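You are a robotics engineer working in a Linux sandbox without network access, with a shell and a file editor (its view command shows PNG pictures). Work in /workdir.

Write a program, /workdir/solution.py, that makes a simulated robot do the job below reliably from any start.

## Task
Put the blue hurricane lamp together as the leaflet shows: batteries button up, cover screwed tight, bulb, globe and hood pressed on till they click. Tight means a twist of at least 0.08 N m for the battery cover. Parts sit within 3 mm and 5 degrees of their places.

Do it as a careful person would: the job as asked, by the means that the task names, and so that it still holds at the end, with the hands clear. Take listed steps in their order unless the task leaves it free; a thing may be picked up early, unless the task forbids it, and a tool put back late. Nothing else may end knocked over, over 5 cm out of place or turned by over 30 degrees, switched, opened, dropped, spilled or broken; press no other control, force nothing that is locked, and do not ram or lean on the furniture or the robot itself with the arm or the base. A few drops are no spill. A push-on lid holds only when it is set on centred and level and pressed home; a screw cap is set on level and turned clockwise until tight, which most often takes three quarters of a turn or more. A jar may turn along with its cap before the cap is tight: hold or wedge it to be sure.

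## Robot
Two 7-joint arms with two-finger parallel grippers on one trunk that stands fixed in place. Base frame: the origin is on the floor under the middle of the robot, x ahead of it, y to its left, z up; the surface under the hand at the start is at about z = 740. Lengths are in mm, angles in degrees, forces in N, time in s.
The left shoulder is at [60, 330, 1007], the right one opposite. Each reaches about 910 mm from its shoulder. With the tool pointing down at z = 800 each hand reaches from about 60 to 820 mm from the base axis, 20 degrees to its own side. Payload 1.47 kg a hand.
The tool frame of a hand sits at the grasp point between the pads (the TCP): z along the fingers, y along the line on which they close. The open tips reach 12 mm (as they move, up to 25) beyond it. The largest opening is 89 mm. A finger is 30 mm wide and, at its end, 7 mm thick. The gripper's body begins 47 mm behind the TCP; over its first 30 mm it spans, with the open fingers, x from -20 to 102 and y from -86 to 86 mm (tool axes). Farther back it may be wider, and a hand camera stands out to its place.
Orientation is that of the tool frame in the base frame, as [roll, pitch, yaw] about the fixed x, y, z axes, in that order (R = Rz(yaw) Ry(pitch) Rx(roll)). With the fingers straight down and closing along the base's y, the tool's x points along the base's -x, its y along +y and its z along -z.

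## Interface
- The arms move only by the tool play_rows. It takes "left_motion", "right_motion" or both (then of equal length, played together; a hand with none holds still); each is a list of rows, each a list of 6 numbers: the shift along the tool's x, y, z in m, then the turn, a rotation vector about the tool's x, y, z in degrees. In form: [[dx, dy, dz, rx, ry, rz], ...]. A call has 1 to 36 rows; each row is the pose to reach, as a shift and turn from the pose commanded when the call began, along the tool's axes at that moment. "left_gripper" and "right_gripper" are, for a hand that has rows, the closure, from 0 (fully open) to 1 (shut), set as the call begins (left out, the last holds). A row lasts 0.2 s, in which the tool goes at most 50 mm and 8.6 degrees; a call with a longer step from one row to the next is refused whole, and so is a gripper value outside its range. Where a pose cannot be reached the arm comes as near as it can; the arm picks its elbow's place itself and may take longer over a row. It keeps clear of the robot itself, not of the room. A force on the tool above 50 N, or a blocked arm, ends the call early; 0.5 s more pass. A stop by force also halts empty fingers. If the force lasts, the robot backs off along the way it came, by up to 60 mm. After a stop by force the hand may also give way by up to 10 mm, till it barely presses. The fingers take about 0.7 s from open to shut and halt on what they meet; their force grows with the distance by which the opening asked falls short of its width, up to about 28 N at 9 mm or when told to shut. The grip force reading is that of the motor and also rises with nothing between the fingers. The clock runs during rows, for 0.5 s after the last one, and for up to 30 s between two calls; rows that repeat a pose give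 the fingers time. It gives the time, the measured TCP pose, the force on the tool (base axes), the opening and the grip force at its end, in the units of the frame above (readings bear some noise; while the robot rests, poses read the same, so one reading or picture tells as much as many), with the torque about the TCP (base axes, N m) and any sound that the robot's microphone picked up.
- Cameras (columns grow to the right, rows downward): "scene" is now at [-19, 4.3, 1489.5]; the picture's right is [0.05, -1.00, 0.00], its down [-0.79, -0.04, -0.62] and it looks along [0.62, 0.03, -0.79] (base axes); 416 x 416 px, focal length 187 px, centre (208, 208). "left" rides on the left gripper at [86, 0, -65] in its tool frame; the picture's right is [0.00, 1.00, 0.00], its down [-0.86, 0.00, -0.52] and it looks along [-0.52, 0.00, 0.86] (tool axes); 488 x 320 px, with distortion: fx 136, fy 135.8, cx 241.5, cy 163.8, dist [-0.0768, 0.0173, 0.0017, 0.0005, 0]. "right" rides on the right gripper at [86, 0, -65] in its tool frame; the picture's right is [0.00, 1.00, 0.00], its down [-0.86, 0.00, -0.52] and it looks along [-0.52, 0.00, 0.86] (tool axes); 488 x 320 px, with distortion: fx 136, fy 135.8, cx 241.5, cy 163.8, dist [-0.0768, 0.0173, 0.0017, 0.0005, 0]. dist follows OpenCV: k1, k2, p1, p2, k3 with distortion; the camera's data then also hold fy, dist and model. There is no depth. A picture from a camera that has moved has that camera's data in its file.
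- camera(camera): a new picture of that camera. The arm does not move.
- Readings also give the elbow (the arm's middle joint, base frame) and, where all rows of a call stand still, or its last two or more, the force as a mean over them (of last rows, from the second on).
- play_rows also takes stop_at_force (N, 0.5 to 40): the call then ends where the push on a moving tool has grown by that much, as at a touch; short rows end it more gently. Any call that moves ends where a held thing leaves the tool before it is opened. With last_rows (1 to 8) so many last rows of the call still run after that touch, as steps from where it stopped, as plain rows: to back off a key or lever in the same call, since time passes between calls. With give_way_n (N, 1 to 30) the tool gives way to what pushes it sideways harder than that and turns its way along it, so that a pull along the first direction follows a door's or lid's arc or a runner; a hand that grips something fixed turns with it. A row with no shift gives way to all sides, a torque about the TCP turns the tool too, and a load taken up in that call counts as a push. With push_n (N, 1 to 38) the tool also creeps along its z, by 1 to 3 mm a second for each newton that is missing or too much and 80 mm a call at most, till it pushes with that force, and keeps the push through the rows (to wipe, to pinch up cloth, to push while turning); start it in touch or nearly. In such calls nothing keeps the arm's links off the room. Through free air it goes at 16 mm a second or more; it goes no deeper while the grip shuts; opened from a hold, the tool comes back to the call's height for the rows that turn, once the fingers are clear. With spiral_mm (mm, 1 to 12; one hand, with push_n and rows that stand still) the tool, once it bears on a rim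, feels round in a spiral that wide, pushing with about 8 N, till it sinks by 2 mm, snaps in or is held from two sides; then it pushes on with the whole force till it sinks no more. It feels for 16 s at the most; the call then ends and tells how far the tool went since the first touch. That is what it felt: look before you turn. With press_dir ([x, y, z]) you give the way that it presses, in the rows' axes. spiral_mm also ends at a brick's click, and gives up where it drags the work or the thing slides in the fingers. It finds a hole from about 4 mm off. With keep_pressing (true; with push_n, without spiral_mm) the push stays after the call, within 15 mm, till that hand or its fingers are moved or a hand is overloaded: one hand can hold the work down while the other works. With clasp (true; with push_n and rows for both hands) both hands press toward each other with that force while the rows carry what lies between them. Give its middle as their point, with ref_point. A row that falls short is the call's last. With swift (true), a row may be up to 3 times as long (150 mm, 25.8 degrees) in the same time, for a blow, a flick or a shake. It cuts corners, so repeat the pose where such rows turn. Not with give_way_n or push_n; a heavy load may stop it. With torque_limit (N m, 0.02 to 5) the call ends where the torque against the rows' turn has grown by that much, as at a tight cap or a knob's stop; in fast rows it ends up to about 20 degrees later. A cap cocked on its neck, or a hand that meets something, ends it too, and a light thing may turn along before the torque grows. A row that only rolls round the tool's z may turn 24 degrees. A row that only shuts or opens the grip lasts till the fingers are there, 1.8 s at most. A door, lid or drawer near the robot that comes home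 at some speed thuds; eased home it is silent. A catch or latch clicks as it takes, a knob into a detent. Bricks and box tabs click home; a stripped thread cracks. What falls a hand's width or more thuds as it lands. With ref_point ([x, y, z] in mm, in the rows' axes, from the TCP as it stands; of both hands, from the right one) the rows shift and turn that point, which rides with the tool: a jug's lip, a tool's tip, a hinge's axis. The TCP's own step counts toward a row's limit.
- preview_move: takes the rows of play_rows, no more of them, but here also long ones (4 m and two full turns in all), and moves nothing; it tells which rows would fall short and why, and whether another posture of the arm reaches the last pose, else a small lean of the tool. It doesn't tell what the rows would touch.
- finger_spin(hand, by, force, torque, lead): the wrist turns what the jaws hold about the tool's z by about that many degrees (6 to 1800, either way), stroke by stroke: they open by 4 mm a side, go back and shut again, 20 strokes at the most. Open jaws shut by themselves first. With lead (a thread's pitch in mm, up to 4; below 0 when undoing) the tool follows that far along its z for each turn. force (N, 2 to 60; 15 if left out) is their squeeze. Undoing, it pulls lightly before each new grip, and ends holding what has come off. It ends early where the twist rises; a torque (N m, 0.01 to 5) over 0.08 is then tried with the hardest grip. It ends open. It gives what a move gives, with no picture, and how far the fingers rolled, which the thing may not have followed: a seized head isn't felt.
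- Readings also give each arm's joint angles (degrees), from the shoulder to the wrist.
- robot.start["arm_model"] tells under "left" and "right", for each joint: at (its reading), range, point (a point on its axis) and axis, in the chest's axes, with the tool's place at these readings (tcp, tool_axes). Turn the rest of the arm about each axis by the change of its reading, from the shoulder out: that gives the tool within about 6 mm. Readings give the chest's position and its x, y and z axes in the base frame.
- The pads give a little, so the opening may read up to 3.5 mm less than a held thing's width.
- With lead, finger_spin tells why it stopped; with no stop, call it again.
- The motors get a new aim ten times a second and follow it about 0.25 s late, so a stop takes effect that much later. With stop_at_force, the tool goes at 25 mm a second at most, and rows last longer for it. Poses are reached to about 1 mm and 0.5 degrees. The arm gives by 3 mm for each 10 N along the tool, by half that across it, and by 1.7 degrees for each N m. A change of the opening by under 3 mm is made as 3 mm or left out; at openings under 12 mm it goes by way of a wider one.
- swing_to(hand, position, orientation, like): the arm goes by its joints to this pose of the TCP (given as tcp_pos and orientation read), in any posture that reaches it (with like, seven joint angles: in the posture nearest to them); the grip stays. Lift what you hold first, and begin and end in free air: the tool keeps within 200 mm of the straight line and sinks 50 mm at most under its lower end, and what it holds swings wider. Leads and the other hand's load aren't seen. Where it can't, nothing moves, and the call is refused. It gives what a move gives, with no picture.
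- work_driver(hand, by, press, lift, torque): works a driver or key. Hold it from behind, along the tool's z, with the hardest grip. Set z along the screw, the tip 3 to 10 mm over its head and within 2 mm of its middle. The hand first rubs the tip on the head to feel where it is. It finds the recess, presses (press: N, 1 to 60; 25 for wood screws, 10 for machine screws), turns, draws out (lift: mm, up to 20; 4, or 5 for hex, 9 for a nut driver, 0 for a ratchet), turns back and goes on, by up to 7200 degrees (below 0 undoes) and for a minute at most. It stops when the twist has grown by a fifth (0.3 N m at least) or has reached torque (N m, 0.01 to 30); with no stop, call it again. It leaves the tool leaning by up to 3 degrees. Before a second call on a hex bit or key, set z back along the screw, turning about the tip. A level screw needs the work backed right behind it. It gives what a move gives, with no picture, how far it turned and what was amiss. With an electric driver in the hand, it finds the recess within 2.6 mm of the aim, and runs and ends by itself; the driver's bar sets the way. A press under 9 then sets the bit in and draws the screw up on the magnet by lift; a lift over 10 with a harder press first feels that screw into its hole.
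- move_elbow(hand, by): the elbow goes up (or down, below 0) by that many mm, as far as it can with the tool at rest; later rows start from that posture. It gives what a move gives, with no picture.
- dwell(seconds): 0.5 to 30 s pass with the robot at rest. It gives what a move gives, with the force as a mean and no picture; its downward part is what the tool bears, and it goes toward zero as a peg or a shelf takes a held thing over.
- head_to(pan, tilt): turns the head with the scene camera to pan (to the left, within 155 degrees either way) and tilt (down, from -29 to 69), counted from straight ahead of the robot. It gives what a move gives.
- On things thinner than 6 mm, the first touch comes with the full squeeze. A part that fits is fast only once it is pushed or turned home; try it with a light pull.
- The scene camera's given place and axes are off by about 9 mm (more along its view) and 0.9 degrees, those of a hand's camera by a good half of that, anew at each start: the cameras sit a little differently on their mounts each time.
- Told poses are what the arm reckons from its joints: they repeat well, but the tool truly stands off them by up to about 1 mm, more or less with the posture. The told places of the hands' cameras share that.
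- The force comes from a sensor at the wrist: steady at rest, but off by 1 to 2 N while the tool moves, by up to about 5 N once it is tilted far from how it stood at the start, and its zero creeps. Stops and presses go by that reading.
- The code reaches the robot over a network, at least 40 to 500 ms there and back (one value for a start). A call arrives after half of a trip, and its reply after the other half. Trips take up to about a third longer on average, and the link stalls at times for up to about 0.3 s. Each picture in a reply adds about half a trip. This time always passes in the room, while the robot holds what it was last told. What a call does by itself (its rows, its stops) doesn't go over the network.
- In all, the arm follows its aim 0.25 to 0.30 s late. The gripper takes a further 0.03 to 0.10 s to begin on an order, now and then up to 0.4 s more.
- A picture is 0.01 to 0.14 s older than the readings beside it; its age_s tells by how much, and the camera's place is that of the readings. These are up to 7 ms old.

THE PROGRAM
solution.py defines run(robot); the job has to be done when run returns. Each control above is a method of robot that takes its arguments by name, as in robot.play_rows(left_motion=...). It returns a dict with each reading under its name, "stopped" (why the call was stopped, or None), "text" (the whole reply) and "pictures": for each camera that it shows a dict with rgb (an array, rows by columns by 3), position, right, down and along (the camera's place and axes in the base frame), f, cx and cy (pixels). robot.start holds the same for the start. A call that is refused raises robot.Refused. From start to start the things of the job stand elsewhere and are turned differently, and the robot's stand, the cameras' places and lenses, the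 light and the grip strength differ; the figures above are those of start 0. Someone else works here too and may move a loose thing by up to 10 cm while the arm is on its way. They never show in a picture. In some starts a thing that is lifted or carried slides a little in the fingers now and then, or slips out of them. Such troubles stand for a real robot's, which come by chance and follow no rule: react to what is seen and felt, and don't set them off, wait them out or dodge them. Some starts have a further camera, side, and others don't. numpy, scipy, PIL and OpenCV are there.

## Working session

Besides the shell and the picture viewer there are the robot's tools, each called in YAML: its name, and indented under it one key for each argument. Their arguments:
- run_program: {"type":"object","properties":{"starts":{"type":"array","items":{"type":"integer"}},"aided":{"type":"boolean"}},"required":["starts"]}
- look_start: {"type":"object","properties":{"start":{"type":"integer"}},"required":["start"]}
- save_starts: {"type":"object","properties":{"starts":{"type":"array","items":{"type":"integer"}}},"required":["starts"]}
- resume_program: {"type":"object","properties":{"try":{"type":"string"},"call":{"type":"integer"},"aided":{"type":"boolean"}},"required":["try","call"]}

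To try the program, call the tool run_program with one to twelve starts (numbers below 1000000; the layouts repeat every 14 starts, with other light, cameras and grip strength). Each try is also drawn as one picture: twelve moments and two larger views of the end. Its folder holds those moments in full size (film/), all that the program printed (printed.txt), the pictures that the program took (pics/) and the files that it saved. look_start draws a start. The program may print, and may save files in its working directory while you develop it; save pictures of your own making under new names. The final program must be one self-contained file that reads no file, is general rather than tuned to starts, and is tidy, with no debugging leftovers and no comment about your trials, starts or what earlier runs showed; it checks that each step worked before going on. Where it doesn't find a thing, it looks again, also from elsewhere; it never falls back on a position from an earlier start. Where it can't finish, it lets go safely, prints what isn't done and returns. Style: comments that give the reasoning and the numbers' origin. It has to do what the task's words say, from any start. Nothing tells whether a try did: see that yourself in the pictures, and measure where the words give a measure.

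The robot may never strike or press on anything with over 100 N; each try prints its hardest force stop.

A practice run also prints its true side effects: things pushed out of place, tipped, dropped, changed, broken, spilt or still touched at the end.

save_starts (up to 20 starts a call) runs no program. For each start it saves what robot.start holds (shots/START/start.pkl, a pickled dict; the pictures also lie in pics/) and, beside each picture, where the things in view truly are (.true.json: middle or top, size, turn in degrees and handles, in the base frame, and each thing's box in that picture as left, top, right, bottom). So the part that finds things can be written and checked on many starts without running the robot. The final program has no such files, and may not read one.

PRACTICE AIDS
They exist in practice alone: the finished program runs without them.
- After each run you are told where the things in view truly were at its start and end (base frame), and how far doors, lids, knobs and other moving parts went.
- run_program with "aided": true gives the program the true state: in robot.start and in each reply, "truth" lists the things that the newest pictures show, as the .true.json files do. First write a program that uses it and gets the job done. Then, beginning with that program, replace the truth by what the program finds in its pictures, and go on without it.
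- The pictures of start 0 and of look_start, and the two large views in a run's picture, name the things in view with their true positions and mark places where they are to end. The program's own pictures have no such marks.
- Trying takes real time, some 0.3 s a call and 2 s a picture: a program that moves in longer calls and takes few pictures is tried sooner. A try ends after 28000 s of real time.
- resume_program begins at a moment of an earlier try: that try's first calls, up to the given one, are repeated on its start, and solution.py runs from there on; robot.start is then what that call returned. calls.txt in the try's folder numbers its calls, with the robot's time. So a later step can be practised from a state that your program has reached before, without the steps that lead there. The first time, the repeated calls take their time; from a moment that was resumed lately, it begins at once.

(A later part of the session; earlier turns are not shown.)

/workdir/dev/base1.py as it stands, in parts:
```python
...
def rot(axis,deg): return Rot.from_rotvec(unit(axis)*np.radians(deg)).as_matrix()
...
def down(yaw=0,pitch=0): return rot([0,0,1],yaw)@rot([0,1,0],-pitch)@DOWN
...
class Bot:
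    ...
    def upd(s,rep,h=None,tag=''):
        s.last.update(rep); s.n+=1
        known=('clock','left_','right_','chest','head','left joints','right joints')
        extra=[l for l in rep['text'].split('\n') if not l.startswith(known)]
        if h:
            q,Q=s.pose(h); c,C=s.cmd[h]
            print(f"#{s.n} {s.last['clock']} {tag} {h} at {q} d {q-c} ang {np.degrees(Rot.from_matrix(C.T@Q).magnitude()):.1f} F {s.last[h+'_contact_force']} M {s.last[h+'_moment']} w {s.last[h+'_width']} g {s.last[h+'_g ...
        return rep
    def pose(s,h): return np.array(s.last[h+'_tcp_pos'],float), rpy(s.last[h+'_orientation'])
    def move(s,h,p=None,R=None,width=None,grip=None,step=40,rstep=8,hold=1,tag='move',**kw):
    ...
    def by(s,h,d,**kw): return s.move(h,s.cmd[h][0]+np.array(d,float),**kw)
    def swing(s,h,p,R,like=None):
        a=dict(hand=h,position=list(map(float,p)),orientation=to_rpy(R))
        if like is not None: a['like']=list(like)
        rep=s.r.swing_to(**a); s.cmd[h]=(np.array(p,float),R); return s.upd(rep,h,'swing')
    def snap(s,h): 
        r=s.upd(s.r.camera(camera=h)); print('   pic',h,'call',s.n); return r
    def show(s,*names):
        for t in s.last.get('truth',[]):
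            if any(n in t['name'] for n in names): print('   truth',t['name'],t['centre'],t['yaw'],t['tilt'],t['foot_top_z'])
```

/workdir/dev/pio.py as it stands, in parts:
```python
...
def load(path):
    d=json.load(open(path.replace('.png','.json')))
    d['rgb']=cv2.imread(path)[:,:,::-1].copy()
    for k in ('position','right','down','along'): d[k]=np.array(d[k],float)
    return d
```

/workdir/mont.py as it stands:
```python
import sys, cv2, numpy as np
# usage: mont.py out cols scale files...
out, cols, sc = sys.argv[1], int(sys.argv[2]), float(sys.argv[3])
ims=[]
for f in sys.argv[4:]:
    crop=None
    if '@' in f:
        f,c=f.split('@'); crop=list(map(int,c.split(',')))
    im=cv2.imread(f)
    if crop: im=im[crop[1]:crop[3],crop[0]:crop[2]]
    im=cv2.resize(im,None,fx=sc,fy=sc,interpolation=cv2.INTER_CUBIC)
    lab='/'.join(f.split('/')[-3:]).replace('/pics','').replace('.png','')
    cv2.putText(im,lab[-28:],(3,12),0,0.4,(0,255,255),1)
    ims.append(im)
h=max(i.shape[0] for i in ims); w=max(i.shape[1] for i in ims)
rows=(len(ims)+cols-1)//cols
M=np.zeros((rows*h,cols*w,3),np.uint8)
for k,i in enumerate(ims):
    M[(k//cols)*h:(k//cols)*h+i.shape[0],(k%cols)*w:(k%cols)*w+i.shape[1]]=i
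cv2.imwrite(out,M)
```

```bash
cd /workdir
cat > dev/e10.py <<'EOF'
def tip(w): return 12+np.sqrt(55**2-(35.5-(88.8-w)/2)**2)-42
def grasp(phi,w,hmin,depth):
    s,c=np.sin(np.radians(phi)),np.cos(np.radians(phi))
    a=np.array([-s,0,-c]); u=np.array([-c,0,s])*np.sign(phi)
    cs=np.array([[15,0,tip(w)],[-15,0,tip(w)]])
    o=a*((cs@a).min()-hmin)+u*((cs@u).max()-depth)
    return o,a,u
def tr(b,n): return np.array([t for t in b.last['truth'] if n in t['name']][0]['centre'])
def run(robot):
    b=Bot(robot); L,Rt='left','right'; name='globe'
    o,a,u=grasp(50,58,32,16); C=np.array([537,68,770.])
    R2=down(-40,50); p2=C+[0,0,43]-R2@o
    b.move(L,[560,180,1000],down(-70,0)); b.move(L,p2+[0,0,90],R2); b.snap(L); b.show(name)
    b.move(L,p2+[0,0,20],step=10); b.snap(L); b.show(name,'cover')
    d=C-tr(b,name); d[2]=0; print('corr',d); p2=p2+d+[3,0,0]
    b.move(L,p2+[0,0,20],step=10); b.snap(L); b.show(name)
    b.move(L,p2+[0,0,-3],step=1,stop_at_force=3); b.snap(L); b.show(name); print('left to go',b.pose(L)[0]-p2)
    r=b.move(L,hold=2,push_n=24,spiral_mm=5,press_dir=list(R2.T@-Z),tag='spiral'); print([k for k in r if 'left' not in k and 'right' not in k]); print(r['stopped']); print('left to go',b.pose(L)[0]-p2)
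    b.snap(L); b.show(name,'cover')
    b.upd(robot.dwell(seconds=1),L)
EOF
cat dev/base1.py dev/e10.py > solution.py
```

```text
(no output)
```

resume_program:
  try: "runs/014_start0"
  call: 227
  aided: true

```text
start 0: the program ran to its end; ended at 424 s after 12 calls; force stops 0; side effects: lamp globe is still touched; picture: runs/016_start0/film.png
truly, at the start (base frame, mm): lamp base middle [535.0, 66.0, 760.0], turned -145.0 degrees; yellow battery middle [353.0, 275.0, 770.0], turned -63.0 degrees; yellow battery middle [627.0, 339.0, 770.0], turned -43.0 degrees; yellow battery middle [489.0, 260.0, 770.0], turned 31.0 degrees; battery cover middle [468.0, -112.0, 773.0], turned -151.0 degrees; lamp bulb middle [423.0, 132.0, 751.0], turned -55.0 degrees; lamp globe middle [590.0, 216.0, 769.0], turned 7.0 degrees; lamp hood middle [671.0, -108.0, 763.0], turned 119.0 degrees; driftwood stick middle [590.0, 505.0, 747.0], turned 1.0 degrees; driftwood stick middle [600.0, 565.0, 747.0], turned -2.0 degrees
truly, at the end (base frame, mm): lamp base middle [537.0, 68.0, 760.0], turned -149.0 degrees; battery cover middle [537.0, 68.0, 803.0], turned -135.0 degrees; lamp bulb middle [537.0, 68.0, 850.0], turned 142.0 degrees; lamp globe middle [537.0, 68.0, 856.0], turned 135.0 degrees; lamp hood middle [671.0, -108.0, 763.0], turned 119.0 degrees; bulb holder middle [680.0, 40.0, 748.0], turned -90.0 degrees; leaflet middle [889.0, 100.0, 873.0], turned -90.0 degrees
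#1 403.8 move left at [ 560.1  180.6 1000.1] d [0.1 0.6 0.1] ang 0.3 F [-0.8, 1.0, -0.3] M [-0.16, -0.12, 0.0] w 58.0 g 27.7 j [ 56  12 -43 100   9  71 120] 
#2 406.6 move left at [529.1  74.8 959.9] d [-0.3  0.5 -0.2] ang 0.2 F [-1.0, 1.8, -0.1] M [-0.11, -0.07, -0.06] w 57.5 g 27.2 j [124 -29 -80 136  77 -23  85] 
   pic left call 3
   truth lamp globe [535.0, 71.0, 947.0] 136.0 1 [904.0, 990.0]
#4 409.5 move left at [528.6  74.5 890.4] d [-0.8  0.2  0.3] ang 0.3 F [-0.7, 1.3, -0.2] M [-0.08, -0.04, -0.06] w 57.5 g 27.4 j [136 -47 -93 142  52 -38  96] 
   pic left call 5
   truth battery cover [537.0, 68.0, 803.0] -135.0 0 [770.0, 836.0]
   truth lamp globe [536.0, 71.0, 877.0] 136.0 1 [834.0, 920.0]
corr [ 1. -3.  0.]
#6 411.2 move left at [533.1  71.3 890.2] d [-0.3 -0.   0.1] ang 0.3 F [-0.8, 1.2, -0.4] M [-0.09, -0.07, -0.05] w 57.5 g 27.7 j [137 -47 -94 141  52 -38  96] 
   pic left call 7
   truth lamp globe [540.0, 68.0, 877.0] 136.0 0 [835.0, 920.0]
#8 415.9 move left at [533.3  72.  875.7] d [-0.1  0.7  8.6] ang 0.3 F [-0.8, 1.3, 1.0] M [-0.09, -0.08, -0.04] w 57.5 g 26.7 j [138 -50 -96 141  48 -40  97] ["stopped in row 18 (left hand): the force on the tool changed by as much as was asked; the commanded pose now lies on the row's line, as far along as the tool got"]
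   pic left call 9
   truth lamp globe [540.0, 69.0, 863.0] 136.0 0 [820.0, 906.0]
left to go [-0.1  0.7  5.6]
#10 421.1 spiral left at [530.2  71.5 868.8] d [-3.1 -0.5 -6.9] ang 0.4 F [-0.4, -0.3, 0.3] M [-0.1, -0.13, -0.06] w 57.5 g 27.0 j [138 -52 -97 142  46 -42  97] ['the left tool went since the first touch: [-3.0, -0.2, -6.8]', 'heard: snap', 'stopped in row 3 (left hand): it sank and bears again, or is held from two sides; the commanded pose is now the measured one']
['stopped', 'text', 'clock', 'chest position', 'chest axes', 'head pan, tilt', 'heard', 'truth', 'pictures']
stopped in row 3 (left hand): it sank and bears again, or is held from two sides; the commanded pose is now the measured one
left to go [-3.2  0.2 -1.3]
   pic left call 11
   truth battery cover [537.0, 68.0, 803.0] -135.0 0 [770.0, 836.0]
   truth lamp globe [537.0, 68.0, 856.0] 135.0 0 [814.0, 899.0]
#12 423.4  left at [530.2  71.5 868.8] d [0. 0. 0.] ang 0.1 F [-0.9, 1.1, 0.6] M [-0.09, -0.08, -0.05] w 57.5 g 27.0 j [139 -52 -97 142  46 -42  97]
```

```bash
cd /workdir && cut -c1-630 runs/016_start0/printed.txt | head -14
```

```text
#1 403.8 move left at [ 560.1  180.6 1000.1] d [0.1 0.6 0.1] ang 0.3 F [-0.8, 1.0, -0.3] M [-0.16, -0.12, 0.0] w 58.0 g 27.7 j [ 56  12 -43 100   9  71 120] 
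#2 406.6 move left at [529.1  74.8 959.9] d [-0.3  0.5 -0.2] ang 0.2 F [-1.0, 1.8, -0.1] M [-0.11, -0.07, -0.06] w 57.5 g 27.2 j [124 -29 -80 136  77 -23  85] 
   pic left call 3
   truth lamp globe [535.0, 71.0, 947.0] 136.0 1 [904.0, 990.0]
#4 409.5 move left at [528.6  74.5 890.4] d [-0.8  0.2  0.3] ang 0.3 F [-0.7, 1.3, -0.2] M [-0.08, -0.04, -0.06] w 57.5 g 27.4 j [136 -47 -93 142  52 -38  96] 
   pic left call 5
   truth battery cover [537.0, 68.0, 803.0] -135.0 0 [770.0, 836.0]
   truth lamp globe [536.0, 71.0, 877.0] 136.0 1 [834.0, 920.0]
corr [ 1. -3.  0.]
#6 411.2 move left at [533.1  71.3 890.2] d [-0.3 -0.   0.1] ang 0.3 F [-0.8, 1.2, -0.4] M [-0.09, -0.07, -0.05] w 57.5 g 27.7 j [137 -47 -94 141  52 -38  96] 
   pic left call 7
   truth lamp globe [540.0, 68.0, 877.0] 136.0 0 [835.0, 920.0]
#8 415.9 move left at [533.3  72.  875.7] d [-0.1  0.7  8.6] ang 0.3 F [-0.8, 1.3, 1.0] M [-0.09, -0.08, -0.04] w 57.5 g 26.7 j [138 -50 -96 141  48 -40  97] ["stopped in row 18 (left hand): the force on the tool changed by as much as was asked; the commanded pose now lies on the row's line, as far along as the tool got"]
   pic left call 9
```

```bash
cd /workdir
cat > dev/e11.py <<'EOF'
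def run(robot):
    b=Bot(robot); L,Rt='left','right'; C=np.array([537,68,770.])
    b.by(L,[0,0,8],step=1,stop_at_force=4,tag='pull')
    b.move(L,b.pose(L)[0],width=80,hold=3); b.move(L,b.cmd[L][0]-b.cmd[L][1][:,2]*60,step=15); b.by(L,[0,0,100]); b.move(L,[450,400,1000],down(-20))
    g=np.array([671,-108.4,740+24+24.6])
    b.move(Rt,g+[0,0,80],down(-30),width=50); b.move(Rt,g,step=20,stop_at_force=8); b.move(Rt,grip=1,hold=4)
    b.by(Rt,[0,0,200],step=20); p2=C+[3,0,121.5+48.6]
    b.move(Rt,p2+[0,0,30]); b.snap(Rt); b.move(Rt,p2+[0,0,-5],step=2,stop_at_force=3); b.snap(Rt); b.show('hood')
    r=b.move(Rt,hold=2,push_n=24,spiral_mm=5,tag='spiral'); print(r.get('heard')); b.snap(Rt); b.show('lamp')
    b.by(Rt,[0,0,8],step=1,stop_at_force=4,tag='pull')
    b.move(Rt,b.pose(Rt)[0],width=50,hold=3); b.by(Rt,[0,0,50]); b.move(Rt,[400,-100,1000]); b.snap(Rt); b.show('lamp')
EOF
cat dev/base1.py dev/e11.py > solution.py
```

```text
(no output)
```

resume_program:
  try: "runs/016_start0"
  call: 239
  aided: true

```text
start 0: the program ran to its end; ended at 466 s after 20 calls; force stops 0; side effects: none; picture: runs/017_start0/film.png
truly, at the start (base frame, mm): lamp base middle [535.0, 66.0, 760.0], turned -145.0 degrees; yellow battery middle [353.0, 275.0, 770.0], turned -63.0 degrees; yellow battery middle [627.0, 339.0, 770.0], turned -43.0 degrees; yellow battery middle [489.0, 260.0, 770.0], turned 31.0 degrees; battery cover middle [468.0, -112.0, 773.0], turned -151.0 degrees; lamp bulb middle [423.0, 132.0, 751.0], turned -55.0 degrees; lamp globe middle [590.0, 216.0, 769.0], turned 7.0 degrees; lamp hood middle [671.0, -108.0, 763.0], turned 119.0 degrees; driftwood stick middle [590.0, 505.0, 747.0], turned 1.0 degrees; driftwood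 stick middle [600.0, 565.0, 747.0], turned -2.0 degrees
truly, at the end (base frame, mm): lamp base middle [537.0, 68.0, 760.0], turned -149.0 degrees; battery cover middle [537.0, 68.0, 803.0], turned -135.0 degrees; lamp bulb middle [537.0, 68.0, 850.0], turned 143.0 degrees; lamp globe middle [537.0, 68.0, 856.0], turned 135.0 degrees; lamp hood middle [537.0, 68.0, 914.0], turned 119.0 degrees; driftwood stick middle [590.0, 505.0, 747.0], turned 1.0 degrees; driftwood stick middle [600.0, 565.0, 747.0], turned -2.0 degrees; driftwood stick middle [620.0, 625.0, 747.0], turned -2.0 degrees; bulb holder middle [680.0, 40.0, 748.0], turned -90.0 degrees
.6] d [-0.6 -0.4  0. ] ang 0.1 F [-0.4, 0.1, -0.1] M [-0.02, -0.03, -0.01] w 33.6 g 28.0 j [  35   41  -28   58   18   84 -138] 
#10 447.9 move right at [539.7  68.4 970.2] d [-0.3  0.4  0.1] ang 0.1 F [-0.3, -0.1, -0.4] M [0.03, -0.01, 0.0] w 33.6 g 27.4 j [  57   34  -26   73   14   77 -118] 
   pic right call 11
#12 452.1 move right at [540.   67.7 947.2] d [ 0.  -0.3 12.1] ang 0.1 F [-0.1, 0.1, 0.5] M [-0.04, -0.01, -0.01] w 33.6 g 27.8 j [  57   34  -25   76   14   73 -118] ["stopped in row 15 (right hand): the force on the tool changed by as much as was asked; the commanded pose now lies on the row's line, as far along as the tool got"]
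   pic right call 13
   truth lamp hood [540.0, 68.0, 922.0] 119.0 1 [898.0, 946.0]
#14 457.7 spiral right at [537.6  68.1 939.6] d [-2.4  0.4 -7.6] ang 0.8 F [-2.5, -1.3, 0.5] M [0.05, -0.01, -0.02] w 33.1 g 28.2 j [  58   33  -24   79   14   70 -118] ['the right tool went since the first touch: [-2.7, 0.4, -7.4]', 'heard: snap', 'stopped in row 3 (right hand): it sank and bears again, or is held from two sides; the commanded pose is now the measured one']
snap
   pic right call 15
   truth lamp base [537.0, 68.0, 760.0] -149.0 0 [740.0, 780.0]
   truth lamp bulb [537.0, 68.0, 850.0] 143.0 0 [825.0, 876.0]
   truth lamp globe [537.0, 68.0, 856.0] 135.0 0 [814.0, 899.0]
   truth lamp hood [538.0, 69.0, 914.0] 119.0 0 [891.0, 938.0]
#16 459.9 pull right at [537.9  68.  939.7] d [ 0.3 -0.1 -7.9] ang 0.0 F [-2.8, -0.9, -1.2] M [0.01, -0.01, 0.01] w 33.1 g 28.2 j [  57   33  -24   79   14   70 -118] ["stopped in row 4 (right hand): the force on the tool changed by as much as was asked; the commanded pose now lies on the row's line, as far along as the tool got"]
#17 461.7 move right at [538.9  68.  939.6] d [ 1.   0.  -0.1] ang 0.0 F [-0.2, 0.1, 0.2] M [-0.03, 0.0, -0.01] w 49.7 g 0.0 j [  57   33  -24   79   14   71 -118] 
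#18 463.2 move right at [537.9  67.9 989.6] d [ 0.  -0.1 -0.1] ang 0.0 F [-0.3, -0.3, 0.2] M [0.04, -0.03, -0.01] w 49.7 g 0.1 j [  56   32  -24   72   12   78 -117] 
#19 465.4 move right at [ 400.2 -100.3  999.7] d [ 0.2 -0.3 -0.3] ang 0.0 F [-0.9, 0.1, 0.0] M [-0.01, -0.1, 0.0] w 49.7 g 0.0 j [  63  -14  -26  125   -7   68 -110] 
   pic right call 20
   truth lamp base [537.0, 68.0, 760.0] -149.0 0 [740.0, 780.0]
   truth lamp bulb [537.0, 68.0, 850.0] 143.0 0 [825.0, 876.0]
   truth lamp globe [537.0, 68.0, 856.0] 135.0 0 [814.0, 899.0]
   truth lamp hood [537.0, 68.0, 914.0] 119.0 0 [891.0, 938.0]
```

```bash
cd /workdir && cut -c1-330 runs/017_start0/printed.txt | head -14
cat > dev/e12.py <<'EOF'
def run(robot):
    b=Bot(robot); L,Rt='left','right'
    b.by(L,[0,0,-20],step=1,stop_at_force=3); b.snap(L); b.show('lamp bulb')
    r=b.move(L,hold=2,push_n=22,spiral_mm=5,press_dir=list(b.cmd[L][1].T@-Z),tag='spiral'); b.snap(L); b.show('lamp bulb')
    b.by(L,[0,0,8],step=1,stop_at_force=4,tag='pull')
    b.move(L,b.pose(L)[0],width=45,hold=3); b.snap(L); b.show('lamp bulb')
EOF
cat dev/base1.py dev/e12.py > solution.py
```

```text
#1 425.2 pull left at [530.4  71.7 868.9] d [ 0.   0.  -7.9] ang 0.0 F [-1.8, 1.7, -0.8] M [-0.05, -0.05, -0.03] w 57.5 g 27.0 j [139 -52 -97 142  46 -42  97] ["stopped in row 4 (left hand): the force on the tool changed by as much as was asked; the commanded pose now lies on the row's line, as far along as the tool got"]
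#2 427.0 move left at [530.4  71.7 868.8] d [ 0.   0.  -0.1] ang 0.0 F [-0.8, 1.2, 0.3] M [-0.08, -0.07, -0.03] w 79.6 g 0.1 j [139 -52 -97 142  46 -42  97] 
#3 429.0 move left at [495.5 101.6 906.6] d [ 0.2  0.1 -0.8] ang 0.1 F [-0.8, 1.2, 0.1] M [-0.09, -0.08, -0.05] w 79.6 g 0.1 j [123 -46 -82 150  54 -37  96] 
#4 430.6 move left at [ 495.7  101.  1007.8] d [ 0.4 -0.5  0.4] ang 0.1 F [-1.0, 0.9, 0.1] M [-0.07, -0.1, 0.0] w 79.6 g 0.1 j [110 -35 -62 134 102 -29  58] 
#5 433.3 move left at [ 449.7  400.2 1000. ] d [-0.3  0.2  0. ] ang 0.4 F [-1.2, 0.9, 0.1] M [-0.13, -0.19, 0.0] w 79.6 g 0.0 j [114 -46 -87  98 135 -87  12] 
#6 436.1 move right at [ 670.7 -108.4  868.2] d [-0.3  0.  -0.4] ang 0.2 F [-0.3, 0.0, 0.2] M [0.0, -0.02, 0.01] w 49.9 g 0.0 j [  38   44  -28   74   20   67 -141] 
#7 440.3 move right at [ 670.7 -109.   788.9] d [-0.3 -0.6  0.3] ang 0.1 F [-0.6, -0.1, 0.1] M [0.0, -0.06, -0.01] w 49.9 g 0.1 j [  37   50  -24   78   22   57 -142] 
#8 442.6 move right at [ 670.7 -109.   789.4] d [-0.3 -0.6  0.8] ang 0.0 F [-0.3, -0.1, 0.8] M [0.07, -0.05, 0.0] w 33.6 g 27.9 j [  37   50  -24   78   22   57 -142] 
#9 445.7 move right at [ 670.4 -108.8  988.6] d [-0.6 -0.4  0. ] ang 0.1 F [-0.4, 0.1, -0.1] M [-0.02, -0.03, -0.01] w 33.6 g 28.0 j [  35   41  -28   58   18   84 -138] 
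#10 447.9 move right at [539.7  68.4 970.2] d [-0.3  0.4  0.1] ang 0.1 F [-0.3, -0.1, -0.4] M [0.03, -0.01, 0.0] w 33.6 g 27.4 j [  57   34  -26   73   14   77 -118] 
   pic right call 11
#12 452.1 move right at [540.   67.7 947.2] d [ 0.  -0.3 12.1] ang 0.1 F [-0.1, 0.1, 0.5] M [-0.04, -0.01, -0.01] w 33.6 g 27.8 j [  57   34  -25   76   14   73 -118] ["stopped in row 15 (right hand): the force on the tool changed by as much as was asked; the commanded pose now lies on the row's line, as far along as the tool go
   pic right call 13
   truth lamp hood [540.0, 68.0, 922.0] 119.0 1 [898.0, 946.0]
```

resume_program:
  try: "runs/012_start0"
  call: 171
  aided: true

```text
start 0: the program ran to its end; ended at 317 s after 7 calls; force stops 0; side effects: none; picture: runs/018_start0/film.png
truly, at the start (base frame, mm): lamp base middle [535.0, 66.0, 760.0], turned -145.0 degrees; yellow battery middle [353.0, 275.0, 770.0], turned -63.0 degrees; yellow battery middle [627.0, 339.0, 770.0], turned -43.0 degrees; yellow battery middle [489.0, 260.0, 770.0], turned 31.0 degrees; battery cover middle [468.0, -112.0, 773.0], turned -151.0 degrees; lamp bulb middle [423.0, 132.0, 751.0], turned -55.0 degrees; lamp globe middle [590.0, 216.0, 769.0], turned 7.0 degrees; lamp hood middle [671.0, -108.0, 763.0], turned 119.0 degrees; driftwood stick middle [590.0, 505.0, 747.0], turned 1.0 degrees; driftwood stick middle [600.0, 565.0, 747.0], turned -2.0 degrees
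truly, at the end (base frame, mm): lamp base middle [536.0, 67.0, 760.0], turned -149.0 degrees; battery cover middle [536.0, 67.0, 803.0], turned -135.0 degrees; lamp bulb middle [536.0, 67.0, 850.0], turned 148.0 degrees; lamp globe middle [590.0, 216.0, 769.0], turned 7.0 degrees; lamp hood middle [671.0, -108.0, 763.0], turned 119.0 degrees; bulb holder middle [680.0, 40.0, 748.0], turned -90.0 degrees; leaflet middle [889.0, 100.0, 873.0], turned -90.0 degrees
#1 307.2 move left at [517.5  73.5 880.6] d [ 0.2  0.  14.1] ang 0.0 F [-0.6, 0.9, 1.3] M [-0.06, -0.02, -0.08] w 22.8 g 27.8 j [ -83  -28  108  150  -22  -32 -136] ["stopped in row 9 (left hand): the force on the tool changed by as much as was asked; the commanded pose now lies on the row's line, as far along as the tool got"]
   pic left call 2
   truth lamp bulb [535.0, 69.0, 862.0] 148.0 4 [835.0, 888.0]
#3 312.4 spiral left at [518.4  71.9 867.3] d [  0.9  -1.6 -13.3] ang 3.2 F [0.2, 0.4, 0.9] M [-0.1, -0.07, -0.1] w 22.8 g 28.4 j [ -86  -35  112  150  -19  -40 -132] ['the left tool went since the first touch: [0.9, -1.7, -13.2]', 'heard: snap', 'stopped in row 3 (left hand): it sank and bears again, or is held from two sides; the commanded pose is now the measured one']
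   pic left call 4
   truth lamp bulb [536.0, 67.0, 850.0] 148.0 0 [825.0, 876.0]
#5 314.3 pull left at [518.3  71.9 867.4] d [-0.1  0.  -7.9] ang 0.1 F [-0.8, 1.3, -0.1] M [-0.06, 0.04, -0.12] w 22.8 g 28.2 j [ -86  -35  112  150  -19  -40 -132] ["stopped in row 4 (left hand): the force on the tool changed by as much as was asked; the commanded pose now lies on the row's line, as far along as the tool got"]
#6 316.1 move left at [518.4  71.9 867.4] d [0.1 0.  0. ] ang 0.0 F [-0.6, 1.2, 0.8] M [-0.07, 0.03, -0.11] w 45.3 g 0.0 j [ -86  -35  112  150  -19  -40 -132] 
   pic left call 7
   truth lamp bulb [536.0, 67.0, 850.0] 148.0 0 [825.0, 876.0]
```

```bash
cd /workdir
python3 - <<'EOF'
import glob,json,collections
d=collections.defaultdict(dict)
for f in glob.glob('shots/*/pics/*.true.json'):
    s=int(f.split('/')[1])%14
    t=json.load(open(f))
    if isinstance(t,dict): t=t.get('things',t)
    for o in t:
        if o['name'].startswith(('lamp','yellow','battery','drift','bulb')) and s<12: continue
        if o['name'].startswith('drift'): continue
        d[s][(o['name'],tuple(o['centre']))]=(o['size'],o['yaw'])
for s in sorted(d): print(s,[(k[0],[int(x) for x in k[1]],[int(x) for x in v[0]],v[1]) for k,v in d[s].items()])
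EOF
python3 mont.py view/a.png 3 1 shots/0/pics/000_left.png shots/6/pics/000_left.png shots/8/pics/000_left.png shots/12/pics/000_left.png shots/3/pics/000_left.png shots/16/pics/000_left.png shots/20/pics/000_right.png shots/27/pics/000_right.png shots/32/pics/000_right.png
```

```text
5 [('leaflet', [832, 203, 873], [420, 193, 265], -88.0)]
8 [('leaflet', [844, 185, 873], [420, 193, 265], -89.0)]
12 [('lamp base', [536, 85, 760], [110, 110, 40], 109.0), ('yellow battery', [565, 371, 770], [33, 33, 61], 157.0), ('yellow battery', [485, 270, 770], [33, 33, 61], -41.0), ('yellow battery', [583, 240, 770], [33, 33, 61], -102.0), ('battery cover', [565, -103, 773], [96, 96, 66], 64.0), ('lamp bulb', [742, 36, 751], [23, 23, 51], -49.0), ('lamp globe', [703, 250, 769], [58, 58, 85], -33.0), ('lamp hood', [707, -86, 763], [84, 84, 47], 49.0), ('bulb holder', [680, 40, 748], [44, 44, 16], -90.0)]
13 [('lamp base', [556, 117, 760], [110, 110, 40], 12.0), ('yellow battery', [397, 104, 770], [33, 33, 61], 157.0), ('yellow battery', [751, 33, 770], [33, 33, 61], -25.0), ('yellow battery', [559, 233, 770], [33, 33, 61], -14.0), ('battery cover', [468, -105, 773], [96, 96, 66], 106.0), ('lamp bulb', [671, 220, 751], [23, 23, 51], -85.0), ('lamp globe', [707, 304, 769], [58, 58, 85], -128.0), ('lamp hood', [668, -124, 763], [84, 84, 47], -47.0), ('bulb holder', [680, 40, 748], [44, 44, 16], -90.0)]
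```

View /workdir/view/a.png

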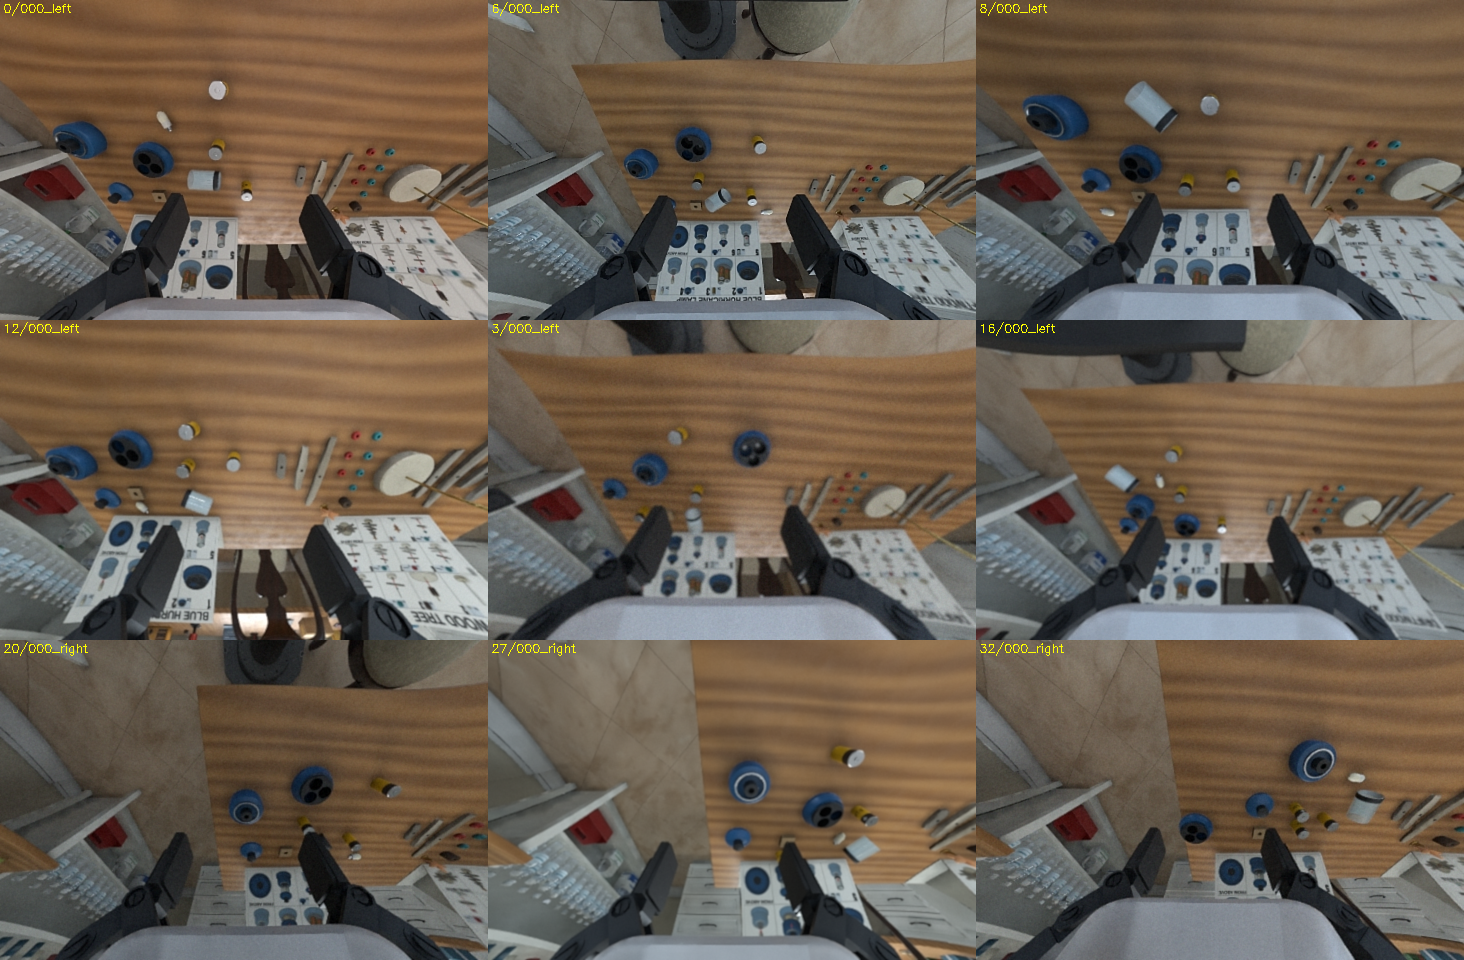

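```bash
cd /workdir && cat dev/e4.py; cut -c1-200 runs/007_start0/printed.txt | head -24; grep -c . runs/007_start0/calls.txt
```

```text
def run(robot):
    b=Bot(robot); L,Rt='left','right'
    b.swing(L,[420,400,1000],down(0),like=[0,0,0,120,0,60,-150])
    g=np.array([468,-112,740+52+24.6]); R0=down(10)
    b.move(Rt,g+[0,0,60],R0,width=50); b.move(Rt,g,step=20,stop_at_force=8); b.move(Rt,grip=1,hold=4); b.snap(Rt)
    b.by(Rt,[0,0,90],step=20); b.snap(Rt)
    t=np.array([535,65.7,g[2]])
    b.move(Rt,t+[0,0,90],down(30),step=30); b.snap(Rt); b.move(Rt,t+[0,0,50],step=10,stop_at_force=5)
    b.move(Rt,t+[0,0,20],step=2,stop_at_force=4); b.snap(Rt); b.show('cover','base')
    b.move(Rt,push_n=5,hold=3)
    for k in range(10):
        r=b.move(Rt,R=b.cmd[Rt][1]@rot(Z,30),push_n=5,torque_limit=0.15,rstep=5,tag='turn')
        b.snap(Rt); b.show('cover','base')
        if r['stopped']: break
    print(r['text'])
#1 123.1 swing left at [ 420.1  400.5 1000. ] d [0.1 0.5 0. ] ang 0.4 F [-0.2, 0.5, 0.3] M [-0.06, -0.03, 0.0] w 42.1 g 0.1 j [  33  -28  -38  132  -18   71 -175] 
#2 125.2 move right at [ 467.9 -111.9  876.6] d [-0.1  0.1  0. ] ang 0.1 F [-0.4, 0.1, 0.4] M [-0.03, -0.02, -0.01] w 49.9 g 0.0 j [  51    6  -23  126    3   48 -164] 
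#3 128.7 move right at [ 467.4 -112.5  817.1] d [-0.6 -0.5  0.5] ang 0.1 F [0.1, 0.6, 0.1] M [-0.09, 0.03, 0.0] w 49.9 g 0.2 j [  49   13  -21  130    7   39 -167] 
#4 130.9 move right at [ 467.4 -112.6  817.4] d [-0.6 -0.6  0.8] ang 0.1 F [0.1, 0.1, 0.7] M [-0.03, 0.02, -0.01] w 31.3 g 27.4 j [  49   13  -21  130    7   39 -167] 
   pic right call 5
#6 133.3 move right at [ 468.  -112.1  906.7] d [ 0.  -0.1  0.1] ang 0.1 F [-0.1, 0.3, -0.8] M [-0.05, 0.0, -0.01] w 31.3 g 28.3 j [  49    3  -21  124    1   53 -163] 
   pic right call 7
#8 136.4 move right at [534.7  65.4 906.6] d [-0.3 -0.3  0. ] ang 0.3 F [-0.5, -0.2, -0.8] M [0.04, -0.07, -0.01] w 31.3 g 28.0 j [  50   32  -14   84    8   65 -175] 
   pic right call 9
#10 139.5 move right at [534.9  65.5 866.6] d [-0.1 -0.2  0. ] ang 0.3 F [0.0, 0.2, -0.8] M [-0.01, 0.01, 0.0] w 31.3 g 28.0 j [  50   35  -12   86    8   60 -175] 
#11 141.7 move right at [534.9  65.2 855.8] d [-0.1 -0.5 19.2] ang 0.2 F [-0.4, -1.2, -0.5] M [0.15, 0.04, -0.01] w 31.3 g 27.5 j [  49   35  -12   87    8   58 -175] ["stopped in row 7 (right hand): 
   pic right call 12
   truth lamp base [535.0, 66.0, 760.0] -145.0 0 [740.0, 780.0]
   truth battery cover [535.0, 66.0, 811.0] -131.0 0 [778.0, 844.0]
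#13 143.7 move right at [535.   65.3 855.8] d [0.1 0.1 0. ] ang 0.0 F [-2.9, -4.5, 4.5] M [0.07, 0.1, 0.01] w 31.3 g 27.0 j [  49   35  -12   87    8   58 -175] 
#14 145.9 turn right at [535.   65.7 855.5] d [ 0.   0.4 -0.3] ang 0.4 F [-2.8, -2.7, 4.3] M [-0.08, -0.06, 0.0] w 31.3 g 28.0 j [  52   36  -16   87   11   59 -147] 
   pic right call 15
   truth lamp base [535.0, 66.0, 760.0] -145.0 0 [740.0, 780.0]
   truth battery cover [535.0, 66.0, 811.0] -160.0 0 [778.0, 844.0]
#16 148.8 turn right at [535.1  66.2 855.2] d [ 0.1  0.5 -0.3] ang 0.3 F [-3.0, -2.9, 4.3] M [-0.11, 0.0, 0.0] w 31.3 g 27.6 j [  55   36  -20   87   14   59 -118] 
   pic right call 17
   truth lamp base [535.0, 66.0, 760.0] -145.0 0 [740.0, 780.0]
   truth battery cover [535.0, 66.0, 811.0] 169.0 0 [778.0, 844.0]
#18 151.5 turn right at [535.4  66.6 854.8] d [ 0.3  0.4 -0.4] ang 0.3 F [-0.2, -0.5, 4.8] M [-0.16, 0.12, 0.01] w 31.3 g 27.7 j [ 58  37 -24  87  17  59 -90] 
101
```

```bash
cd /workdir && cat > dev/e13.py <<'EOF'
def run(robot):
    b=Bot(robot); L,Rt='left','right'
    b.by(Rt,[2.5,2.5,-20],step=10); b.by(Rt,[0,0,-45],step=2,stop_at_force=3); b.snap(Rt); b.show('cover','base')
    r=b.move(Rt,hold=2,push_n=8,spiral_mm=5,tag='spiral'); b.snap(Rt); b.show('cover','base')
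    for k in range(3):
        r=b.upd(robot.finger_spin(hand=Rt,by=900,force=30,torque=0.15,lead=4),Rt,'spin'); b.snap(Rt); b.show('cover','base')
        print([k for k in r if 'left' not in k and 'right' not in k],r['stopped'])
        if r['stopped']: break
    b.cmd[Rt]=b.pose(Rt)
    b.move(Rt,grip=1,hold=4)
    r=b.move(Rt,R=b.cmd[Rt][1]@rot(Z,10),torque_limit=0.15,rstep=1,tag='turn'); b.snap(Rt); b.show('cover','base')
    b.upd(robot.dwell(seconds=1),Rt,'dwell')
    b.by(L,[450,0,100]); b.by(L,[0,0,0],tag='zero'); b.by(L,[-300,0,0])
EOF
cat dev/base1.py dev/e13.py > solution.py
```

```text
(no output)
```

resume_program:
  try: "runs/007_start0"
  call: 77
  aided: true

```text
start 0: the program ran to its end; ended at 226 s after 14 calls; force stops 0; side effects: lamp cover is still touched; picture: runs/019_start0/film.png
truly, at the start (base frame, mm): lamp base middle [535.0, 66.0, 760.0], turned -145.0 degrees; yellow battery middle [353.0, 275.0, 770.0], turned -63.0 degrees; yellow battery middle [627.0, 339.0, 770.0], turned -43.0 degrees; yellow battery middle [489.0, 260.0, 770.0], turned 31.0 degrees; battery cover middle [468.0, -112.0, 773.0], turned -151.0 degrees; lamp bulb middle [423.0, 132.0, 751.0], turned -55.0 degrees; lamp globe middle [590.0, 216.0, 769.0], turned 7.0 degrees; lamp hood middle [671.0, -108.0, 763.0], turned 119.0 degrees; driftwood stick middle [590.0, 505.0, 747.0], turned 1.0 degrees; driftwood stick middle [600.0, 565.0, 747.0], turned -2.0 degrees
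truly, at the end (base frame, mm): lamp base middle [535.0, 63.0, 760.0], turned -159.0 degrees; yellow battery middle [513.0, 67.0, 777.0], turned -92.0 degrees; yellow battery middle [549.0, 81.0, 777.0], turned -12.0 degrees; yellow battery middle [543.0, 42.0, 777.0], turned 121.0 degrees; battery cover middle [535.0, 63.0, 803.0], turned -148.0 degrees; lamp bulb middle [423.0, 132.0, 751.0], turned -55.0 degrees; lamp globe middle [590.0, 216.0, 769.0], turned 7.0 degrees; lamp hood middle [671.0, -108.0, 763.0], turned 119.0 degrees; bulb holder middle [680.0, 40.0, 748.0], turned -90.0 degrees; leaflet middle [889.0, 100.0, 873.0], turned -90.0 degrees; driftwood stick middle [590.0, 505.0, 747.0], turned 1.0 degrees; driftwood stick middle [600.0, 565.0, 747.0], turned -2.0 degrees; driftwood stick middle [620.0, 625.0, 747.0], turned -2.0 degrees
se [535.0, 66.0, 760.0] -145.0 0 [740.0, 780.0]
   truth battery cover [538.0, 69.0, 813.0] -131.0 1 [779.0, 846.0]
#4 160.9 spiral right at [535.5  62.3 853.6] d [-2.  -5.8 -3.5] ang 0.5 F [-1.1, -3.0, 9.4] M [0.02, -0.13, -0.03] w 30.8 g 27.9 j [  47   35  -10   88    6   57 -174] ['the right tool went since the first touch: [-2.4, -6.4, -3.1]']
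   pic right call 5
   truth lamp base [535.0, 63.0, 760.0] -145.0 0 [740.0, 780.0]
   truth battery cover [535.0, 63.0, 811.0] -135.0 0 [778.0, 844.0]
#6 213.1 spin right at [535.6  62.2 845.8] d [ 0.1 -0.1 -7.8] ang 136.9 F [-0.2, 0.0, 0.1] M [0.01, -0.01, 0.0] w 46.7 g 0.1 j [ 38  36   1  87  -1  58 -33] ['fingers rolled: 729.0', 'strokes: 6', 'stopped: the twist at the wrist rose to the torque asked for']
   pic right call 7
   truth lamp base [535.0, 63.0, 760.0] -159.0 0 [740.0, 780.0]
   truth battery cover [535.0, 63.0, 803.0] -147.0 0 [770.0, 836.0]
['stopped', 'text', 'clock', 'chest position', 'chest axes', 'head pan, tilt', 'fingers rolled', 'strokes', 'truth', 'pictures'] the twist at the wrist rose to the torque asked for
#8 215.8 move right at [535.7  62.2 845.8] d [0.1 0.  0. ] ang 0.0 F [-0.3, 0.2, 0.3] M [-0.02, -0.03, 0.0] w 31.5 g 27.6 j [ 38  36   1  87  -1  58 -33] 
#9 217.1 turn right at [535.6  62.3 845.8] d [0.  0.1 0. ] ang 8.9 F [-0.5, 0.1, 0.0] M [0.04, -0.02, -0.1] w 31.5 g 28.0 j [ 38  36   1  87  -1  58 -32] ['stopped in row 3 (right hand): the torque grew by the amount asked; the commanded pose is now the measured one']
   pic right call 10
   truth lamp base [535.0, 63.0, 760.0] -160.0 0 [740.0, 780.0]
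   truth battery cover [535.0, 63.0, 803.0] -148.0 0 [770.0, 836.0]
#11 219.4 dwell right at [535.6  62.3 845.8] d [0. 0. 0.] ang 0.0 F [-0.4, 0.2, 0.0] M [0.02, -0.02, -0.09] w 31.5 g 27.8 j [ 38  36   1  87  -1  58 -32] 
#12 222.0 move left at [ 706.7  396.7 1063.5] d [-163.3   -3.2  -36.6] ang 0.4 F [-0.2, -0.1, 0.2] M [-0.04, -0.04, 0.0] w 42.1 g 0.0 j [ 163  -56 -122   23  -48  109 -176] ['left hand out of reach, approached as far as the arm can: row 8 (row 8: joint 7 at its end (1 is at the shoulder); short by 14.0 mm and 0.0 degrees)']
#13 223.3 zero left at [ 706.3  399.3 1063.5] d [-163.7   -0.6  -36.6] ang 0.3 F [-0.7, 0.6, 0.2] M [-0.09, -0.11, 0.0] w 42.1 g 0.0 j [ 163  -56 -122   24  -48  109 -176] 
#14 226.1 move left at [ 406.2  399.4 1062. ] d [-163.8   -0.5  -38.1] ang 0.5 F [-0.5, 0.6, 0.4] M [-0.09, -0.08, 0.0] w 42.1 g 0.0 j [  70  -55  -50  122  -40   98 -151]
```

```bash
cd /workdir && cut -c1-600 runs/019_start0/printed.txt | head -16
```

```text
#1 138.6 move right at [537.1  68.2 886.6] d [-0.2  0.3  0.1] ang 0.0 F [-0.2, 0.5, -0.6] M [-0.07, -0.02, -0.01] w 31.3 g 27.9 j [  50   34  -13   84    8   63 -175] 
#2 143.0 move right at [537.5  68.1 857.1] d [ 0.2  0.2 15.6] ang 0.0 F [0.0, 0.5, -0.2] M [-0.03, -0.04, 0.0] w 31.3 g 28.4 j [  49   36  -12   86    8   59 -175] ["stopped in row 18 (right hand): the force on the tool changed by as much as was asked; the commanded pose now lies on the row's line, as far along as the tool got"]
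   pic right call 3
   truth lamp base [535.0, 66.0, 760.0] -145.0 0 [740.0, 780.0]
   truth battery cover [538.0, 69.0, 813.0] -131.0 1 [779.0, 846.0]
#4 160.9 spiral right at [535.5  62.3 853.6] d [-2.  -5.8 -3.5] ang 0.5 F [-1.1, -3.0, 9.4] M [0.02, -0.13, -0.03] w 30.8 g 27.9 j [  47   35  -10   88    6   57 -174] ['the right tool went since the first touch: [-2.4, -6.4, -3.1]']
   pic right call 5
   truth lamp base [535.0, 63.0, 760.0] -145.0 0 [740.0, 780.0]
   truth battery cover [535.0, 63.0, 811.0] -135.0 0 [778.0, 844.0]
#6 213.1 spin right at [535.6  62.2 845.8] d [ 0.1 -0.1 -7.8] ang 136.9 F [-0.2, 0.0, 0.1] M [0.01, -0.01, 0.0] w 46.7 g 0.1 j [ 38  36   1  87  -1  58 -33] ['fingers rolled: 729.0', 'strokes: 6', 'stopped: the twist at the wrist rose to the torque asked for']
   pic right call 7
   truth lamp base [535.0, 63.0, 760.0] -159.0 0 [740.0, 780.0]
   truth battery cover [535.0, 63.0, 803.0] -147.0 0 [770.0, 836.0]
['stopped', 'text', 'clock', 'chest position', 'chest axes', 'head pan, tilt', 'fingers rolled', 'strokes', 'truth', 'pictures'] the twist at the wrist rose to the torque asked for
#8 215.8 move right at [535.7  62.2 845.8] d [0.1 0.  0. ] ang 0.0 F [-0.3, 0.2, 0.3] M [-0.02, -0.03, 0.0] w 31.5 g 27.6 j [ 38  36   1  87  -1  58 -33] 
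#9 217.1 turn right at [535.6  62.3 845.8] d [0.  0.1 0. ] ang 8.9 F [-0.5, 0.1, 0.0] M [0.04, -0.02, -0.1] w 31.5 g 28.0 j [ 38  36   1  87  -1  58 -32] ['stopped in row 3 (right hand): the torque grew by the amount asked; the commanded pose is now the measured one']
```

```bash
cd /workdir
mkdir -p src && cat > dev/collect.py <<'EOF'
def split(R):
    tilt=np.cross(-Z,R[:,2]); n=np.linalg.norm(tilt); tilt=tilt/max(n,1e-9)*np.arccos(np.clip(-R[2,2],-1,1))
    x=Rot.from_rotvec(-tilt).as_matrix()@R[:,0]
    return tilt,np.degrees(np.arctan2(-x[1],-x[0]))
def wrap(a): return (a+180)%360-180
def goto(b,h,p,R):
    side=1 if h=='left' else -1; S=np.array([60,330*side,1007.])
    def az(p,R): d=p-247*R[:,2]-S; return np.degrees(np.arctan2(d[1],d[0]))
    p=np.array(p,float); p0,R0=b.cmd[h]; t0,y0=split(R0); t1,y1=split(R)
    j7=b.last[h+'_joint angles'][6]*side
    w0=j7+wrap(y0-180-az(p0,R0)-j7); w1=wrap(y1-180-az(p,R)); dy=w1+az(p,R)-w0-az(p0,R0)
    n=int(max(np.linalg.norm(p-p0)/45,(abs(dy)+np.degrees(np.linalg.norm(t1-t0)))/8))+1
    poses=[(p0+(p-p0)*s,Rot.from_rotvec(t0+(t1-t0)*s).as_matrix()@down(y0+dy*s)) for s in np.linspace(0,1,n+1)[1:]]
    for i in range(0,n,35):
        c,C=b.cmd[h]; ch=poses[i:i+35]
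        rows=[list(np.r_[C.T@(q-c)/1000,Rot.from_matrix(C.T@Q).as_rotvec(degrees=True)]) for q,Q in ch]
        rep=b.r.play_rows(**{h+'_motion':rows+rows[-1:]}); b.cmd[h]=ch[-1]; b.upd(rep,h,f'tw {w1:.0f}')
        if 'out of reach' in rep['text'] or rep['stopped']: b.cmd[h]=b.pose(h); break
def run(robot):
    b=Bot(robot); L,Rt='left','right'
    park={L:([380,480,1090],down(90)),Rt:([380,-330,1090],down(-90))}
    for h in (L,Rt):
        b.snap(h)
    for h in (L,Rt):
        try: b.swing(h,*park[h],like=[0,0,0,110,0,70,-90])
        except robot.Refused as e: print('REFUSED',h,e); goto(b,h,*park[h])
    views={L:[(600,220,1060,30,10),(520,120,1060,110,10),(580,380,1060,260,10),(540,300,930,300,15),(500,180,930,150,10),(540,200,930,40,15)],
           Rt:[(560,-90,1060,-15,10),(480,40,1060,-110,10),(620,-150,1060,110,10),(540,-60,930,90,15),(500,40,930,-120,10),(540,-40,930,-10,15)]}
    for h in (L,Rt):
        for x,y,z,yaw,pitch in views[h]:
            goto(b,h,[x,y,z],down(yaw,pitch)); b.snap(h)
        b.by(h,[0,0,120]); goto(b,h,*park[h])
EOF
cat dev/base1.py dev/collect.py > solution.py
```

```text
(no output)
```

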